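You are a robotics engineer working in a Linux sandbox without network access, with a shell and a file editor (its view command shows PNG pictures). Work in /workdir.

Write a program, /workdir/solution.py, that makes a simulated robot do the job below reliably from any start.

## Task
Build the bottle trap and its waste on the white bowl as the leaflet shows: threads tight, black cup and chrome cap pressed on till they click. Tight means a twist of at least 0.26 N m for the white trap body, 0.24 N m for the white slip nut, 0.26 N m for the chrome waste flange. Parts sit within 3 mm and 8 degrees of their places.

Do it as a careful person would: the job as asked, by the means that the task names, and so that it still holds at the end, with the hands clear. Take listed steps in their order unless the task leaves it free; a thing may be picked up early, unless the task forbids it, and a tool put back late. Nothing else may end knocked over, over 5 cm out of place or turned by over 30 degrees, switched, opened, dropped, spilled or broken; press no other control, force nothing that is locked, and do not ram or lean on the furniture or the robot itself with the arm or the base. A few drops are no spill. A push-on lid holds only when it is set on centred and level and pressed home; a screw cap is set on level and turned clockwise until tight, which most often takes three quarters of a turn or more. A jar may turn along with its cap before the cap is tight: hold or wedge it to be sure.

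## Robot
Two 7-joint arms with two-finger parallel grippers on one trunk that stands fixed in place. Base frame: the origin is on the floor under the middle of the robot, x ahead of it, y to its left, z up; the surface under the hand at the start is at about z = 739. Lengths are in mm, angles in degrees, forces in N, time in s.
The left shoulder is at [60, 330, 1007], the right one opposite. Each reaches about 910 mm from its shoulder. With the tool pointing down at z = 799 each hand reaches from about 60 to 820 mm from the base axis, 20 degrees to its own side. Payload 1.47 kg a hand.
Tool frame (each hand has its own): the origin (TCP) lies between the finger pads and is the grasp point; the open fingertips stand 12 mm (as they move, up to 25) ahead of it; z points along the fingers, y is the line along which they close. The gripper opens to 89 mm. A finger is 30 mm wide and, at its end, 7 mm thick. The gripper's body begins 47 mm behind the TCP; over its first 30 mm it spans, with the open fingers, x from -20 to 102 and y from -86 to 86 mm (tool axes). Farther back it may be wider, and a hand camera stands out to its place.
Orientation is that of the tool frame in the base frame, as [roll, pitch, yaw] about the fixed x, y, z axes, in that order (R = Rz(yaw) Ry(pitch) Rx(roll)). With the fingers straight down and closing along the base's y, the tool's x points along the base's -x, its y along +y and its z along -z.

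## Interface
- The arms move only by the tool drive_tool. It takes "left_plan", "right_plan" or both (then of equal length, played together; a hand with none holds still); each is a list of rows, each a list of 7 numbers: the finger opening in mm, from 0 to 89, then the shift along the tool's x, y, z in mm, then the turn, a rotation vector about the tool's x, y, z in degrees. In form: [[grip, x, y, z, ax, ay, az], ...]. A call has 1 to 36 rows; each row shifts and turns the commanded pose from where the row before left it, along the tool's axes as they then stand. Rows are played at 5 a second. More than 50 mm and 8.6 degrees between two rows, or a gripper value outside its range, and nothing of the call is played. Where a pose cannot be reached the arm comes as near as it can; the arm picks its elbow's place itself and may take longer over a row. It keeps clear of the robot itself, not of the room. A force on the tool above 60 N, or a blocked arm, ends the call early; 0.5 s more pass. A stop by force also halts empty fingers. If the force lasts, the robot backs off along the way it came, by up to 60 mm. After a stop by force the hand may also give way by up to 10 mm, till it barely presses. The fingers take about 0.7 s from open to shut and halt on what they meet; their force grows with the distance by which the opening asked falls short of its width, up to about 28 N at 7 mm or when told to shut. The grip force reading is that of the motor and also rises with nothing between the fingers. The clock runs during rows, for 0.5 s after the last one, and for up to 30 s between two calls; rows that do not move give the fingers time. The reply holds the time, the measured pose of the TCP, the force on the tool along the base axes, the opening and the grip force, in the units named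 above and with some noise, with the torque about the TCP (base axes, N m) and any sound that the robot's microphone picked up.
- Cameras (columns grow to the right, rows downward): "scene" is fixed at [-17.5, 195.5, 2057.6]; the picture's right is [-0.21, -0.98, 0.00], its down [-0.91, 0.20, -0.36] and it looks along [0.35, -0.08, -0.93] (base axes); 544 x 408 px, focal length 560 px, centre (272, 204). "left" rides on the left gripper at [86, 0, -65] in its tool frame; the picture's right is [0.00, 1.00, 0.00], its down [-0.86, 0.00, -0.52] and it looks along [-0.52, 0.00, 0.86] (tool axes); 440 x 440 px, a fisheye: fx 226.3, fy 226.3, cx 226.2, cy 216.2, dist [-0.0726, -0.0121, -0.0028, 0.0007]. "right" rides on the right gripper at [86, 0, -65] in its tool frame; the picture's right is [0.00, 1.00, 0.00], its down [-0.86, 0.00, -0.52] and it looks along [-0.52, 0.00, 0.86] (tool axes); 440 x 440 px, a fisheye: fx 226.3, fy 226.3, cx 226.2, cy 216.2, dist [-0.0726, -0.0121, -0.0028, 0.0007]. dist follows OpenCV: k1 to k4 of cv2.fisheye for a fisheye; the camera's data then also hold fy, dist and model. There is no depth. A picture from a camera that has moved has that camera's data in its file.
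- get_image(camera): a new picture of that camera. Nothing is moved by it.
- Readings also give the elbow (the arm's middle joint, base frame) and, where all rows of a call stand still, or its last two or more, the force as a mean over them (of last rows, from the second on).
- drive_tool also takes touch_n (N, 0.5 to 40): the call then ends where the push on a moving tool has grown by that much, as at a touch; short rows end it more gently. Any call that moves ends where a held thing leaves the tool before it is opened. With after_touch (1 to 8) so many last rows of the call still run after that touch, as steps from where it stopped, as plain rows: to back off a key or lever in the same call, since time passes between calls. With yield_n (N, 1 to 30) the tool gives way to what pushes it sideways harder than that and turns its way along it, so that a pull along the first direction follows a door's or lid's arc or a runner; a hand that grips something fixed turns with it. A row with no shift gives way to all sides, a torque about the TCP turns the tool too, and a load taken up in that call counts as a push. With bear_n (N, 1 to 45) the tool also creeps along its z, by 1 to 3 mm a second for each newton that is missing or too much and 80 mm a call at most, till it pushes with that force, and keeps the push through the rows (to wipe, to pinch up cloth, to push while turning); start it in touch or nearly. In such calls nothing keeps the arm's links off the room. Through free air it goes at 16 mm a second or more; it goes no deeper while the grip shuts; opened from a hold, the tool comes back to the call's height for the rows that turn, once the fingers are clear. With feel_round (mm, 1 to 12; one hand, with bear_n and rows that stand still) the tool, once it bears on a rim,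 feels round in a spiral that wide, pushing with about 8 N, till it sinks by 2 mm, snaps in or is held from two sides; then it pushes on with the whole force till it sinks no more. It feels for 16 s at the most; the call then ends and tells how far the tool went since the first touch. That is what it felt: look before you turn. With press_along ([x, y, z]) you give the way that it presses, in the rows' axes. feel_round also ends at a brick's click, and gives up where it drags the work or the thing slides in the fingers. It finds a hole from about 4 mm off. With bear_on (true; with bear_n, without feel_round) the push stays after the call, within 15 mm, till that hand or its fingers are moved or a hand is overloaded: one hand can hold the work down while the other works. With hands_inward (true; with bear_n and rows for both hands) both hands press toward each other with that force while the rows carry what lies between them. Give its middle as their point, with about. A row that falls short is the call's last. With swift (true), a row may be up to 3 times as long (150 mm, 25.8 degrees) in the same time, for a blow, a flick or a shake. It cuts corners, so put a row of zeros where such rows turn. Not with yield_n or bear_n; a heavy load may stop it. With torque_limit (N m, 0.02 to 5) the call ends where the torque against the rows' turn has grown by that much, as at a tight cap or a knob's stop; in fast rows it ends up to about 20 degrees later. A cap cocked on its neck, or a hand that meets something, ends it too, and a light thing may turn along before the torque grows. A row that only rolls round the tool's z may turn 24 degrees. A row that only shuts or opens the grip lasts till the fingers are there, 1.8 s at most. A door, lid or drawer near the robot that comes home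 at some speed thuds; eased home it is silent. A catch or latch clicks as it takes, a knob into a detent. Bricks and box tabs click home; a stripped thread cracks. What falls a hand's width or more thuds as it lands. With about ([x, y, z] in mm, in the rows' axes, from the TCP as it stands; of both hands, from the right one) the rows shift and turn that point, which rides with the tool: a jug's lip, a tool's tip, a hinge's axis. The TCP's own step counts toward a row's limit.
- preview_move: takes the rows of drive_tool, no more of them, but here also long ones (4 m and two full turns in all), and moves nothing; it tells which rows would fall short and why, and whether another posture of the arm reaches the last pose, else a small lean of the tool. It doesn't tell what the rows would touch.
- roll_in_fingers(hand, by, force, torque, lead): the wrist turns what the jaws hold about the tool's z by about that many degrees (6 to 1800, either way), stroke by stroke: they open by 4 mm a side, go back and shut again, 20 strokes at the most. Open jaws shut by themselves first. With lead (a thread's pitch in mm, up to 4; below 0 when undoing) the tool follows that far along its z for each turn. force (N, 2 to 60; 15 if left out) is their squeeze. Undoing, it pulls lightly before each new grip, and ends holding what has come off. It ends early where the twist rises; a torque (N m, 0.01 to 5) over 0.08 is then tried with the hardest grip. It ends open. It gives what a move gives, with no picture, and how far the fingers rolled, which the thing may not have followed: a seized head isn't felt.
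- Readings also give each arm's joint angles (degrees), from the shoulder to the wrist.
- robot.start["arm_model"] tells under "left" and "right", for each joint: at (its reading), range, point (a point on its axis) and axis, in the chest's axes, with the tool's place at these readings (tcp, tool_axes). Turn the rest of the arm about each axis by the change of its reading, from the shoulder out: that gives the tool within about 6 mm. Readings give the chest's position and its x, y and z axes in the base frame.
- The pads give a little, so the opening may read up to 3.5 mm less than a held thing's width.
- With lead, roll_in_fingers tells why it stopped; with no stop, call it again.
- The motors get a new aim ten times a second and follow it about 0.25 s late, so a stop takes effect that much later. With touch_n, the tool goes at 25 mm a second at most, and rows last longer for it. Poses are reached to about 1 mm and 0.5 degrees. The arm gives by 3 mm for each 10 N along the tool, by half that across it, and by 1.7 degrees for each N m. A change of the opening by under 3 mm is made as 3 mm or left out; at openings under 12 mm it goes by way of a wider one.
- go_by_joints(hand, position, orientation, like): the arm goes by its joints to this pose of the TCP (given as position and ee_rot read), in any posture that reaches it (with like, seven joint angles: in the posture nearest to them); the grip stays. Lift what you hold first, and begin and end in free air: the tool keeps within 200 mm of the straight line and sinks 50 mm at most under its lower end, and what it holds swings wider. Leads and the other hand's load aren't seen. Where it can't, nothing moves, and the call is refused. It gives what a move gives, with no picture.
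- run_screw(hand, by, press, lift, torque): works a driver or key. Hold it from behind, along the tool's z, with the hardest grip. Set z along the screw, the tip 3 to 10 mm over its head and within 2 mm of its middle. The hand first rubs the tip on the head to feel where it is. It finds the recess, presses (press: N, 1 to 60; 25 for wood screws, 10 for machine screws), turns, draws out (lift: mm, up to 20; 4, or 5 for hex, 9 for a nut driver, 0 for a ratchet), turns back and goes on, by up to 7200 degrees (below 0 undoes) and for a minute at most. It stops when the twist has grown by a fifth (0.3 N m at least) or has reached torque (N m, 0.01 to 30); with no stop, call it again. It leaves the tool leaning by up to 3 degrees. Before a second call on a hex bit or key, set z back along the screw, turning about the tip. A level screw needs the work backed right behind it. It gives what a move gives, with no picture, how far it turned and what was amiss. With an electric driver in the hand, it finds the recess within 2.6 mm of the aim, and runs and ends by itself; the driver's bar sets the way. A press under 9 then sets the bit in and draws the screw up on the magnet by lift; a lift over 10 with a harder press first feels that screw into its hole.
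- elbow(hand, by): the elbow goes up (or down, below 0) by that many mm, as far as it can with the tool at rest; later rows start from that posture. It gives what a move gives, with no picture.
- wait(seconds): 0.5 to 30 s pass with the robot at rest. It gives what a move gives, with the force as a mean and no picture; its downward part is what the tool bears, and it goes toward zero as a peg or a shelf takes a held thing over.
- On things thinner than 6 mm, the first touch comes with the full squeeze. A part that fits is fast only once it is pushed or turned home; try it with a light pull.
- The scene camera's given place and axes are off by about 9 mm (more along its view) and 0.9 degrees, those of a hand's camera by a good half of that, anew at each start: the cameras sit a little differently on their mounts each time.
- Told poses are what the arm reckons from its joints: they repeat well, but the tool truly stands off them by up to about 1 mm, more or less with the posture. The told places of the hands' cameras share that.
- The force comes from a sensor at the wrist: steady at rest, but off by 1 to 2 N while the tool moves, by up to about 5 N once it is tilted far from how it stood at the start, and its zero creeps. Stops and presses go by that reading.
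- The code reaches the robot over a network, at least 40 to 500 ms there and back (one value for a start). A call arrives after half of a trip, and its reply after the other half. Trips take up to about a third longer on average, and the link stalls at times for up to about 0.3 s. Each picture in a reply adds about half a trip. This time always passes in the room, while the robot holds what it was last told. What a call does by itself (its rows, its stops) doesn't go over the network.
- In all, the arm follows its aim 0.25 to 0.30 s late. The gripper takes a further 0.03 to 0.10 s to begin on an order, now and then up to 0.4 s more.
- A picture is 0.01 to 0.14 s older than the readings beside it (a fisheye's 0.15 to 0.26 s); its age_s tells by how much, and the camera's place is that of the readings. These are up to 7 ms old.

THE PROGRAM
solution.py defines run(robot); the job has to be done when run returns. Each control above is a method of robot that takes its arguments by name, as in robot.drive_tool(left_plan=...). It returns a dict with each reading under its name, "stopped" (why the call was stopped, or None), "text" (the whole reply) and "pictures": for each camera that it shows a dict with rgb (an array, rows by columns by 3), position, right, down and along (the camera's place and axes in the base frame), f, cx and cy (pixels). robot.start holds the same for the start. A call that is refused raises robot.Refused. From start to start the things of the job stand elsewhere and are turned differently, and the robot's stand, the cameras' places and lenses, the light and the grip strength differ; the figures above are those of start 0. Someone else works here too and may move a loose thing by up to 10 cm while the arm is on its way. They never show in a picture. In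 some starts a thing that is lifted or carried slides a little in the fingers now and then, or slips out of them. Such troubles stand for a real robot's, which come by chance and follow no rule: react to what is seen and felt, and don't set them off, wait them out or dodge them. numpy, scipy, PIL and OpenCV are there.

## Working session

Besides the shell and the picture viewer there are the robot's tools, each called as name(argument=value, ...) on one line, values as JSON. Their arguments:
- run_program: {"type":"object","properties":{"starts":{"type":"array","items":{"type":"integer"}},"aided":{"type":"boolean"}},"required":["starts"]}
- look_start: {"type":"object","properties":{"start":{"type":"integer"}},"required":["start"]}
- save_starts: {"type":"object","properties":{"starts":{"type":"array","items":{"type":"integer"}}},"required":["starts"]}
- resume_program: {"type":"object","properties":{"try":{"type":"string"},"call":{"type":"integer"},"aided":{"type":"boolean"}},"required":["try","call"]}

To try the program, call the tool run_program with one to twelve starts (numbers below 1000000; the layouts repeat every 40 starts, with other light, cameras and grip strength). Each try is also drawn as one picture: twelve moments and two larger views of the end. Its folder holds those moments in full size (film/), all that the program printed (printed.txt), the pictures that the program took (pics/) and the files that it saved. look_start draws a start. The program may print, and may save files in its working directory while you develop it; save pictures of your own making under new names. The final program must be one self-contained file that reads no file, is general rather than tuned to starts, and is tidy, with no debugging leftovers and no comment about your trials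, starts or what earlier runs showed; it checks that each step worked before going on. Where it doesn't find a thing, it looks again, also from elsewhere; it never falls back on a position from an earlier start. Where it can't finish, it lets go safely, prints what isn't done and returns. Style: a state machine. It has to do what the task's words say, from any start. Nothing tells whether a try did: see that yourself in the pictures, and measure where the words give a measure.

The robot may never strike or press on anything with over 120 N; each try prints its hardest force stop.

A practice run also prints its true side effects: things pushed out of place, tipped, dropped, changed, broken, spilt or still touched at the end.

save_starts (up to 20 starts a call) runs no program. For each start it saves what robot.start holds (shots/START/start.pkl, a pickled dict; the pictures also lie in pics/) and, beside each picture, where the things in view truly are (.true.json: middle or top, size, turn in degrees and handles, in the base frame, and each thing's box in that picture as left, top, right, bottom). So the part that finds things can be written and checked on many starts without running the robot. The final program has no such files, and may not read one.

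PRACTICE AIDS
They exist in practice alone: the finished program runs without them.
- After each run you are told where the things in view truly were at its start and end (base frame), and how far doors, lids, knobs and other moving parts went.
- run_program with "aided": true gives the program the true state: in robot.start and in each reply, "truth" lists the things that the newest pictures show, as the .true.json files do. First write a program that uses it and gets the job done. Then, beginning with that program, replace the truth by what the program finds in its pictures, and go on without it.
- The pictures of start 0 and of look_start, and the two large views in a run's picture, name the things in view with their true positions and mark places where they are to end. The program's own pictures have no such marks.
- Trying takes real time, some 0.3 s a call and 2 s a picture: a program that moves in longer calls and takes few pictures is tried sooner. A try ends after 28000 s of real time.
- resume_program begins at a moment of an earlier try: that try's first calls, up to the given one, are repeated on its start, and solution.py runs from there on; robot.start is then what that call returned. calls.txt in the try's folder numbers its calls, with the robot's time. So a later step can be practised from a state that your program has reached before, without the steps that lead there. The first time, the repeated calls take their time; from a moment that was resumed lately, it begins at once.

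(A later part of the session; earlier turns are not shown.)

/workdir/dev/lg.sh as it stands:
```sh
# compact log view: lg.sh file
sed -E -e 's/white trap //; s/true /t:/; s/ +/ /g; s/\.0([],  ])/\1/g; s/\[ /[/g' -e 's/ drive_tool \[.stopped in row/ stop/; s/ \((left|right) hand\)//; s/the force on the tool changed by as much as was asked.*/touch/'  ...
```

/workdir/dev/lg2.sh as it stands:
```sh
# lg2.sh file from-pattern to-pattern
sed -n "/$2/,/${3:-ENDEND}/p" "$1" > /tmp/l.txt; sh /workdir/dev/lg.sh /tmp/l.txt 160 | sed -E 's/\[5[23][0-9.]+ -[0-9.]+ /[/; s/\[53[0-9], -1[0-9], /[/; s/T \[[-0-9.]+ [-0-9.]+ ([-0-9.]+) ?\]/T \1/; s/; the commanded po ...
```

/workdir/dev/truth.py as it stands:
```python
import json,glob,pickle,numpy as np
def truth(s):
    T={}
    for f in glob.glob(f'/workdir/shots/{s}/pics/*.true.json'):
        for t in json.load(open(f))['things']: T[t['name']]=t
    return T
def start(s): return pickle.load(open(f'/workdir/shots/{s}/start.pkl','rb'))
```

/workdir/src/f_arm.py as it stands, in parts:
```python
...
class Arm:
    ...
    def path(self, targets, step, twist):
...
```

View /workdir/dev/v.png

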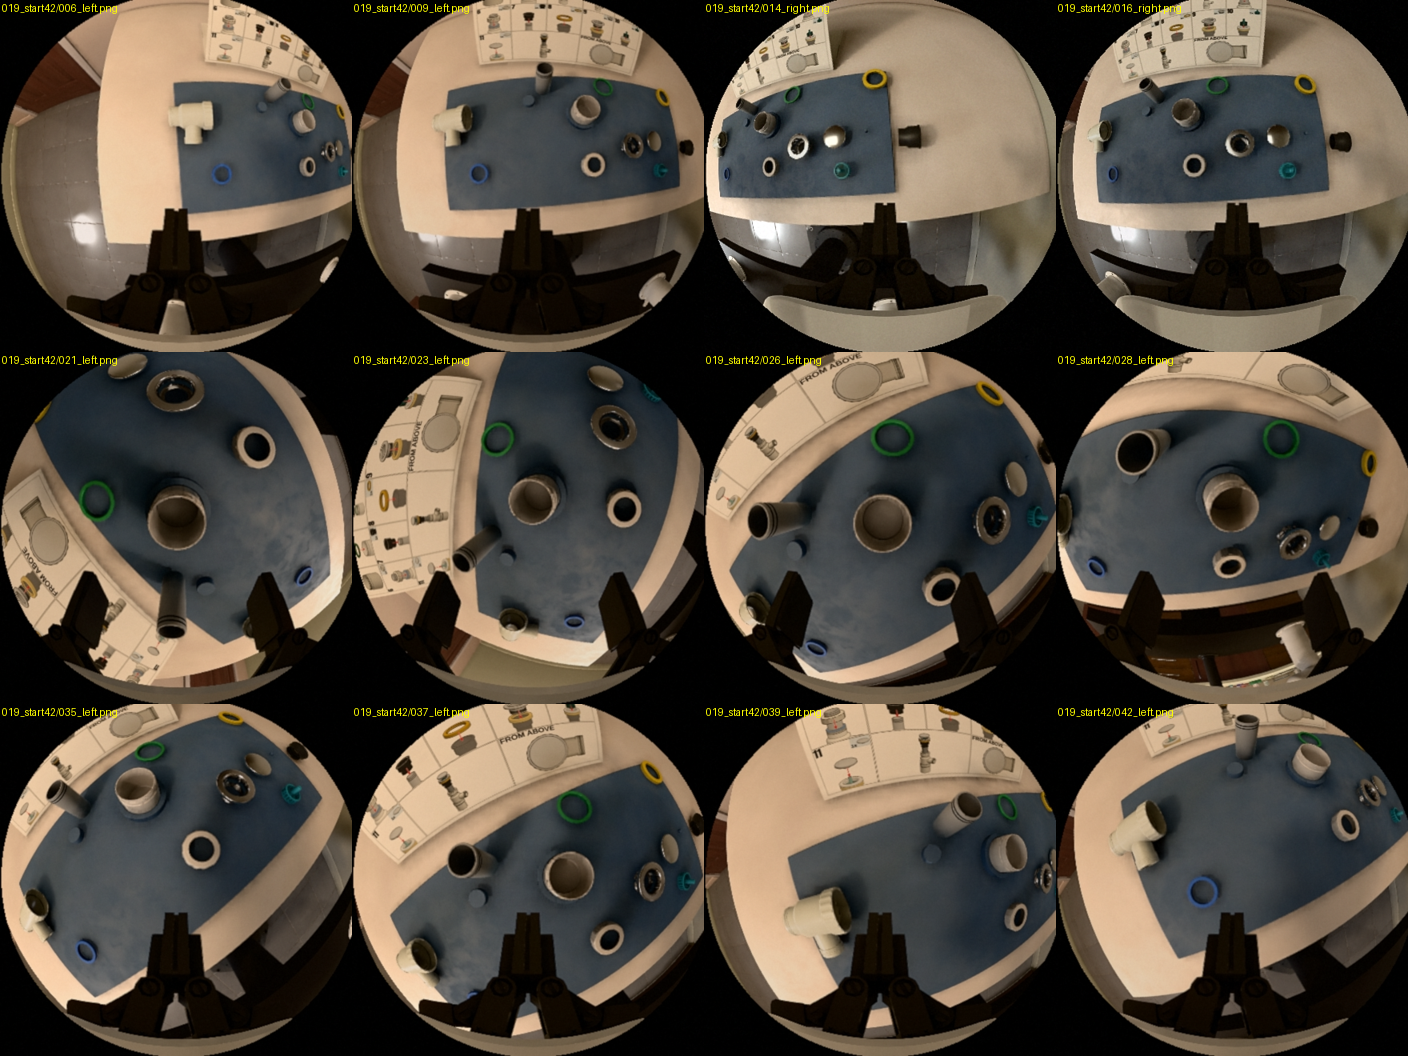

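```bash
cd /workdir && python3 - <<'E'
import sys; sys.path.insert(0,'/workdir/dev')
from truth import *
np.set_printoptions(precision=2,suppress=True,linewidth=160)
s=start(0)
for h in ('left','right'):
    m=s['arm_model'][h]
    print(h,{k:np.array(v).round(2).tolist() for k,v in m.items()})
print([ (t['name'],t['centre'],t['size'],t['yaw'],t['tilt'],t['foot_top_z']) for k in (1,2,5) for t in truth(k).values() if 'leaf' in t['name'] or 'board' in t['name']])
print({k:v for k,v in s['pictures']['left'].items() if k!='rgb'})
E
grep -A1 -E "^\[ *-?[0-9]" runs/019_start164/log.txt | head; sh dev/lg2.sh runs/019_start164/log.txt ===== | cut -c1-110 | head -70; python3 --version; python3 -c "import cv2,scipy,numpy;print(cv2.__version__,scipy.__version__,numpy.__version__)"
```

```text
[ 11.2  12.2   1.3 122.7  60.3  51.8  61. ]
251 at outlet [530.7  46.1 845.7] yaw 90.9 F [0.3 1.  0.2] T [-0.08  0.01 -0.05] gap 54.8 0.0
--
[  2.3  11.7   0.4 127.5  87.7  75.9  41.9]
403 at cup [530.7  -0.6 949.3] yaw 94.9 F [ 0.2  1.3 -0.3] T [-0.07 -0.01 -0.05] gap 70.0 0.1
=====
inhand blue cone washer [-16.15 0.03 25.67] -> [-17.06 0.1 24.89] [-0.01 0.28 -0.01] 0.93
 t:blue cone washer [952] -81 0 [947, 956]
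 # 219 stop 9: touch
218 washer z=191.6 [972.3] y-36.1 F [-0.1 0. 1.3] T -0.02 g19.6 0.0
 t:blue cone washer [947] -81 0 [942, 952]
 t:blue cone washer [881] -84 0 [876, 885]
 # 225 stop 17: touch
224 slide z=134.5 [909.8] y-36.1 F [-0.4 -0.2 0.6] T -0.01 g34 0.0
225 push 12 z=134.2 [909.5] y-36.1 F [-0.9 0.3 10.6] T 0. g34.4 0.9
226 z=134.5 [909.8] y-36.1 F [0. -0.3 1. ] T 0. g34 0.1
 t:blue cone washer [881] -84 0 [876, 885]
239 grasp [347.9 -41.4 782.6] y45 F [0.1 -0.3 -0.1] T -0.01 g49.6 27.7
inhand white slip nut [0.72 0.29 30.19] -> [0.69 -0.1 29.94] [0.21 -0.49 0. ] 0.87
244 over z=169.6 [952.5] y34.1 F [-0.2 -0.2 -0.2] T -0.01 g49.6 27.8
 # 246 stop 14: touch
245 down z=125.7 [908.6] y34.1 F [0.3 -0.4 0.1] T 0. g49.6 28.0
 t:white slip nut [887] -116 0 [877, 897]
 t:blue cone washer [881] -85 0 [876, 885]
 t:body [532, 2, 837] 91 0 [795, 879]
[11.2 12.2 1.3 122.7 60.3 51.8 61. ]
251 at outlet [530.7 46.1 845.7] y90.9 F [0.3 1. 0.2] T -0.05 g54.8 0.0
252 hold [530.4 45.8 845.6] y90.9 F [0.3 1. 0.2] T -0.06 g34.4 28.0
255 turned 288 [906.8] y-114 F [-0.2 -0.8 5.7] T 0.04 g50 27.8
 t:white slip nut [885] -43 0 [875, 895]
262 turned 288 [905.5] y-114 F [0.7 -0.1 4.8] T 0.04 g49.6 28.3
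 t:white slip nut [883] 29 0 [873, 893]
269 turned 288 [903.6] y-113.9 F [-0.8 -0.5 5.9] T 0.03 g49.2 27.8
 t:white slip nut [881] 101 0 [871, 891]
276 turned 176 [903. ] y-1.8 F [1.8 0.8 4.2] T 0.03 g49.6 27.6
 t:white slip nut [880] -75 0 [870, 890]
282 CURVE white slip nut [903.2] y174.3 F [-0.1 0.7 3.5] T -0.02 g50 28.6
CURVE 0.04(192,91) 0.05 0.04(186,91) 0.05 0.04(179,91) 0.04 0.04(173,91) 0.05 0.05(168,91) 0.05 0.05(161,91) 0
323 CURVE end [902.8] y94.3 F [0.5 1.3 2.9] T 0.53 g50 28.0
seetop grey inlet pipe [0.47 -3.13 97.31] [-0.04 0.64 192.23] 0.62
343 grasp [568.3 -321.3 804. ] y1.1 F [-0.4 -0.6 0.1] T -0.01 g51.1 27.7
inhand black waste cup [0.08 0.01 52.12] -> [-0.12 -0.02 51.86] [0.01 -0.1 0. ] 0.75
 # 349 stop 13: touch
348 seat z=175.5 [980.3] y34.1 F [-0.2 -0.5 0.7] T -0.01 g51.1 27.6
 # 354 stop 9: touch
353 tips z=222.5 [999.3] y34.1 F [-0.3 -0.4 0.5] T 0. g38 0.1
 # 355 drive_tool ['heard: snap']
354 push 30 z=220.9 [997.7] y34.2 F [-1. -1. 24.3] T -0.02 g36 6.5
355 push 50 z=220.7 [997.5] y34.2 F [-2.8 -2.1 44. ] T -0.02 g36.4 7.9
356 z=221 [997.8] y34.1 F [-0.5 -1. 1.8] T -0.01 g38.4 0.3
seetop black waste cup [0.2 0.12 173.9 ] [0.2 0.12 219.9 ] 0.76
 t:black waste cup [949] 94 0 [926, 972]
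369 in tip=3.4 [373.4 -124.6 779.5] y33.2 F [-0.3 -0.4 -0.1] T -0.01 g0 22.7
370 spread [373.8 -124.6 780.4] y33.2 F [0.2 -0.4 0.9] T 0. g18.4 0.0
 # 375 stop 7: touch
374 seat z=217.8 [999.3] y34.1 F [-0.2 -0.4 -0.4] T -0.01 g18.4 0.0
375 push 15 z=216 [997.5] y34.1 F [0.1 -0.9 9.2] T 0. g18.4 0.0
376 z=216.2 [997.7] y34.1 F [-0.2 -0.3 0.1] T 0. g18.4 0.0
 # 381 stop 10: touch
380 tips z=228 [1004.4] y34.1 F [-0.5 -0.6 0.6] T -0.01 g42 0.7
381 push 20 z=227.5 [1003.9] y34 F [-0.1 0. 14.8] T 0.03 g39.6 0.1
 # 383 stop 3: the held thing left the tool
382 z=228 [1004.4] y34 F [-0.2 -0.6 1.7] T 0. g40.4 0.0
392 grasp [464.4 -308.8 798.4] y3.1 F [-0.1 -0.6 -0.1] T -0.01 g57.6 27.4
inhand chrome waste flange [-0.23 0.17 46.15] -> [1.13 0.47 44.88] [0.32 0.73 -0. ] 0.79
 # 398 stop 14: touch
397 seat z=209.1 [1006.9] y33.9 F [-0.1 -0.6 0.1] T 0. g57.6 27.5
 t:chrome waste flange [975] -129 0 [959, 991]
 t:yellow basin gasket [974] 146 0 [968, 979]
 t:black waste cup [949] 93 0 [926, 972]
[2.3 11.7 0.4 127.5 87.7 75.9 41.9]
403 at cup [949.3] y94.9 F [0.2 1.3 -0.3] T -0.05 g70 0.1
404 hold [949.3] y95 F [0.3 1.3 -0.2] T -0.08 g47.6 27.7
 t:chrome waste flange [975] -129 0 [959, 991]
 t:black waste cup [949] 94 0 [926, 972]
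Python 3.13.15
4.12.0 1.16.1 2.3.5Traceback (most recent call last):
  File "<stdin>", line 7, in <module>
numpy._core._exceptions._UFuncOutputCastingError: Cannot cast ufunc 'multiply' output from dtype('float64') to dtype('bool') with casting rule 'same_kind'
```

```bash
cd /workdir && python3 - <<'E'
import sys; sys.path.insert(0,'/workdir/dev')
from truth import *
s=start(0)
for h in ('left','right'): print(h,s['arm_model'][h])
print([ (t['name'],t['centre'],t['size'],t['yaw'],t['tilt'],t['foot_top_z']) for k in (1,2,5) for t in truth(k).values() if 'leaf' in t['name'] or 'board' in t['name']])
print({k:v for k,v in s['pictures']['left'].items() if k!='rgb'})
E
sh dev/lg2.sh runs/019_start164/log.txt calib ===== | cut -c1-110 | head -70; cut -c1-100 runs/019_start42/calls.txt | head -24
```

```text
left {'at': [69.53, -34.36, -39.61, 122.8, -21.15, 85.3, -142.9], 'range': [[-175.0, 175.0], [-116.0, 118.0], [-175.0, 175.0], [-3.0, 181.0], [-175.0, 175.0], [-95.0, 178.0], [-175.0, 175.0]], 'point': [[60.0, 330.0, 0.0], [60.0, 330.0, 0.0], [2.2, 484.9, 241.9], [45.2, 465.4, 264.7], [339.4, 278.7, 308.8], [339.4, 278.7, 308.8], [400.1, 232.9, 211.8]], 'axis': [[0.0, 0.0, -1.0], [0.9369, 0.3497, 0.0], [0.1974, -0.5288, -0.8255], [0.5377, 0.7625, -0.3599], [-0.7959, 0.5999, 0.0817], [0.6019, 0.7986, -0.0002], [-0.0001, 0.0003, 1.0]], 'slides': [False, False, False, False, False, False, False], 'tcp': [400.1, 232.9, 62.0], 'tool_axes': [[-1.0, -0.0017, -0.0001], [-0.0017, 1.0, -0.0003], [0.0001, -0.0003, -1.0]]}
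right {'at': [66.03, -15.06, -36.31, 118.51, -9.21, 73.89, -146.77], 'range': [[-175.0, 175.0], [-116.0, 118.0], [-175.0, 175.0], [-3.0, 181.0], [-175.0, 175.0], [-95.0, 178.0], [-175.0, 175.0]], 'point': [[60.0, -330.0, 0.0], [60.0, -330.0, 0.0], [29.1, -399.6, 282.9], [74.1, -374.9, 293.9], [373.9, -193.3, 272.6], [373.9, -193.3, 272.6], [437.5, -151.6, 175.6]], 'axis': [[0.0, 0.0, 1.0], [-0.9137, 0.4063, 0.0], [-0.1056, -0.2375, 0.9656], [-0.5039, 0.8499, 0.1539], [0.8037, 0.5267, -0.2769], [-0.5481, 0.8364, 0.0002], [0.0004, 0.0004, -1.0]], 'slides': [False, False, False, False, False, False, False], 'tcp': [437.5, -151.5, 25.8], 'tool_axes': [[-1.0, -0.0002, -0.0004], [-0.0002, 1.0, 0.0004], [0.0004, 0.0004, -1.0]]}
[('trap parts board', [491.0, 88.0, 750.0], [640.0, 300.0, 25.0], -89.0, 0, [737.0, 762.0]), ('trap leaflet', [816.0, 55.0, 870.0], [420.0, 193.0, 265.0], -82.0, 0, [737.0, 1003.0]), ('trap parts board', [557.0, -4.0, 762.0], [640.0, 300.0, 25.0], -86.0, 0, [750.0, 775.0]), ('trap leaflet', [848.0, 36.0, 882.0], [420.0, 193.0, 265.0], -91.0, 0, [750.0, 1015.0]), ('trap parts board', [454.0, 106.0, 753.0], [640.0, 300.0, 25.0], -84.0, 0, [740.0, 765.0]), ('trap leaflet', [738.0, 51.0, 873.0], [420.0, 193.0, 265.0], -84.0, 0, [740.0, 1005.0])]
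{'position': array([ 313.4,  231.9, 1132.9]), 'right': array([-1.5e-03,  1.0e+00, -3.0e-04]), 'down': array([0.856 , 0.0015, 0.517 ]), 'along': array([ 5.17e-01,  6.00e-04, -8.56e-01]), 'f': 226.3, 'cx': 226.2, 'cy': 216.2, 'fy': 226.3, 'dist': array([-0.0726, -0.0121, -0.0028,  0.0007]), 'model': 'fisheye', 'age_s': 0.186}
33 in tip=1.9 [613.7 59.1 777.2] y-26.2 F [-0.1 -0.1 -0.2] T 0. g0 19.5
34 spread [613.9 59.7 778.2] y-26.2 F [-0.2 -0.2 0.4] T 0.01 g18.4 0.1
 # 39 stop 6: touch
38 seat z=52.5 [830.9] y-36 F [-0.3 0. 0.1] T 0.01 g18.4 0.1
39 push 20 z=49 [827.4] y-36 F [1.6 -1.1 11.7] T 0.01 g18.4 0.1
40 z=49.3 [827.7] y-36 F [0.3 0.3 0.6] T 0.01 g18.4 0.0
 # 45 stop 10: touch
44 tips z=59.6 [834.6] y-36 F [-0.3 0.1 0.7] T 0.01 g38 0.1
45 push 30 z=59.1 [834.1] y-36 F [-0.8 -0.2 26. ] T 0. g38.8 4.8
46 push 45 z=58.6 [833.6] y-36 F [-1.8 0.6 38.9] T -0.01 g40.4 8.7
 # 48 stop 7: the held thing left the tool
47 z=59.7 [834.7] y-35.9 F [-0.3 0.2 2.6] T 0. g37.2 0.4
60 grasp [501.1 201.2 784.7] y46.9 F [-0.5 -0.6 0.4] T 0.01 g41.2 27.3
inhand body [62.03 0.23 65.54] -> [61.89 0.56 65.78] [0.47 0.42 0.1 ] 0.86
 # 67 stop 7: touch
66 z=58.7 [899.5] y-169.9 F [-0.5 -0.5 0.7] T 0.07 g41.2 27.6
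 t:body [532, 1, 845] 90 0 [803, 887]
PRETURN 218.0
 t:body [540, -23, 845] -52 0 [803, 887]
81 turned 288 [888.3] y-174 F [0.7 0.5 16.3] T 0.03 g41.6 27.5
 t:body [544, -9, 843] 20 0 [801, 885]
88 turned 288 [886.6] y-173.7 F [0.1 -0.1 15.5] T 0.03 g42 27.8
 t:body [531, 1, 841] 92 0 [799, 883]
95 turned 288 [884.7] y-173.8 F [0.6 -0.3 15.1] T 0.03 g42 27.5
 t:body [519, -9, 839] 164 0 [797, 881]
102 turned 184 [883. ] y-69.8 F [0.5 0.5 16. ] T 0.04 g41.6 27.7
 t:body [544, -18, 838] -20 0 [795, 880]
109 CURVE deep z=65.2 [838.9] y-38.1 F [-0.1 -0.1 0. ] T 0. g66 0.0
113 CURVE body [832.9] y-38.2 F [0.3 0.5 41.1] T 0.02 g53.2 27.6
CURVE 0.00(233,104) -0.01 0.01(227,103) 0.01 0.01(221,103) 0.04 0.01(216,102) 0.03 0.04(210,102) 0.01 0.00(205
158 CURVE end [832.1] y-127.6 F [1.3 -0.4 39.4] T 0.04 g53.2 27.8
 t:body [532, 1, 837] 90 0 [795, 879]
177 grasp [547.6 -108.1 851.9] y24.6 F [-0.1 -0.2 -0.3] T -0.01 g32 27.9
inhand grey inlet pipe [-0.23 0.56 99.05] -> [-0.21 0.74 98.97] [-0.2 -0.31 -0. ] 0.84
 # 184 stop 7: touch
183 seat z=124.7 [976.6] y34 F [-0.2 -0.3 0.1] T 0. g32 27.6
184 push 10 z=123.5 [975.4] y33.9 F [0.6 -0.3 6.7] T 0. g32 28.1
185 z=123.5 [975.4] y34 F [0.2 -0.1 0.1] T -0.01 g32 28.0
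 # 191 stop 9: touch
190 tips z=218.5 [996.1] y33.9 F [-0.2 -0.8 0.5] T -0.02 g15.9 0.0
191 push 20 z=215.5 [993.1] y34 F [0.7 0. 13.5] T 0. g15.9 0.6
192 push 30 z=205.6 [983.2] y34 F [1.6 0.6 13.1] T -0.01 g15.9 0.1
193 push 40 z=193.3 [970.9] y33.9 F [1.6 0.2 18.6] T -0.01 g16.4 1.2
194 push 50 z=190.3 [967.9] y34 F [-1.3 -0.9 40.2] T -0.02 g30.4 10.5
195 push 50 z=192.6 [970.2] y34 F [-2.7 -1.8 46.5] T -0.02 g15.6 7.1
 # 197 stop 8: the held thing left the tool
196 z=192.9 [970.5] y34 F [-0.3 -0.2 1.4] T -0.01 g15.9 0.0
seetop grey inlet pipe [0.82 -0.23 97.46] [-0.27 0.21 192.45] 0.72
 t:grey inlet pipe [897] -60 0 [849, 944]
=====
1 3.7 s go_by_joints
2 7.4 s go_by_joints
3 9.2 s go_by_joints
4 10.7 s drive_tool
5 10.9 s get_image
6 13.1 s drive_tool
7 13.2 s get_image
8 15.2 s go_by_joints
9 16.9 s go_by_joints
10 18.4 s drive_tool
11 18.6 s get_image
12 20.7 s drive_tool
13 20.9 s get_image
14 22.9 s go_by_joints
15 25.6 s go_by_joints
16 27.1 s drive_tool
17 27.3 s get_image
18 29.7 s drive_tool
19 29.8 s get_image
20 32.2 s drive_tool
21 32.3 s get_image
22 34.7 s drive_tool
23 34.9 s get_image
24 37.5 s drive_tool
```

```bash
cd /workdir && for s in 164 44 244 284; do echo == $s; sed -n '/inhand white trap body/,/grasp/p' runs/019_start$s/log.txt | grep -E "bowl|CURVE [0-9-]|PRETURN|true white trap body" | sed -E 's/ +true white trap //; s/\[[^]]*\]//; s/\.0//g' | tr '\n' ';' | cut -c1-1100; echo; done
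```

```text
== 164
body  90 0 [803, 887];bowl  -89 0 [751, 807];PRETURN 218;body  -52 0 [803, 887];bowl  129 0 [751, 807];body  20 0 [801, 885];bowl  122 0 [751, 807];body  92 0 [799, 883];bowl  115 0 [751, 807];body  164 0 [797, 881];bowl  109 0 [751, 807];body  -20 0 [795, 880];bowl  104 0 [751, 807];CURVE 00(233,104) -01 01(227,103) 01 01(221,103) 04 01(216,102) 03 04(210,102) 01 00(205,101) 01 -05(199,101) 02 00(194,100) 02 01(189,99) -01 01(183,99) 01 00(178,98) 01 04(172,98) 00 02(167,97) 03 03(161,97) 01 01(156,96) 02;body  90 0 [795, 879];bowl  -59 0 [751, 807];

== 44
body  89 0 [803, 887];bowl  -86 0 [751, 807];PRETURN 222;body  -49 0 [803, 887];bowl  133 0 [751, 807];body  23 0 [801, 885];bowl  131 0 [751, 807];body  95 0 [799, 883];bowl  129 0 [751, 807];body  167 0 [797, 881];bowl  128 0 [751, 807];body  -17 0 [795, 880];bowl  127 0 [751, 807];CURVE 04(210,127) 03 03(205,126) 00 07(199,126) 09 0.10(194,125) 07 0.11(189,124) 0.15 0.12(184,123) 0.12 0.15(180,121) 0.14 0.14(176,119) 0.42(176,117);body  90 0 [795, 879];bowl  -85 0 [751, 807];

== 244
body  90 0 [803, 887];bowl  -90 0 [751, 807];PRETURN 217;body  -52 0 [803, 887];bowl  124 0 [751, 807];body  20 0 [801, 885];bowl  122 0 [751, 807];body  91 0 [799, 883];bowl  120 0 [751, 807];body  164 0 [797, 881];bowl  117 0 [751, 807];body  -20 0 [795, 880];bowl  116 0 [751, 807];CURVE 02(217,115) 01 00(211,115) 01 00(204,115) 00 02(199,115) 02 01(194,114) 00 01(187,114) 02 00(182,114) 01 02(177,113) 00 00(171,113) 01 00(165,113) 01 00(160,112) 00 02(154,112) 05 0.15(149,111) 0.21 0.36(145,109) 0.52(143,108);body  90 0 [795, 879];bowl  -53 0 [751, 807];

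== 284
body  91 0 [803, 887];bowl  -89 0 [751, 807];PRETURN 217;body  -52 0 [803, 887];bowl  125 0 [751, 807];body  20 0 [801, 885];bowl  124 0 [751, 807];body  92 0 [799, 883];bowl  124 0 [751, 807];body  164 0 [797, 881];bowl  123 0 [751, 807];body  -20 0 [796, 880];bowl  122 0 [751, 807];CURVE 02(213,122) 01 -04(207,122) 01 02(201,122) 03 02(195,122) 02 03(189,122) 01 01(183,122) 01 -03(177,122) -03 01(172,121) -02 02(166,121) 01 01(160,121) 01 01(154,121) 04 09(148,121) 0.30 0.31(145,119) 0.39 0.44(143,115);body  91 0 [795, 879];bowl  -53 0 [751, 807];
```

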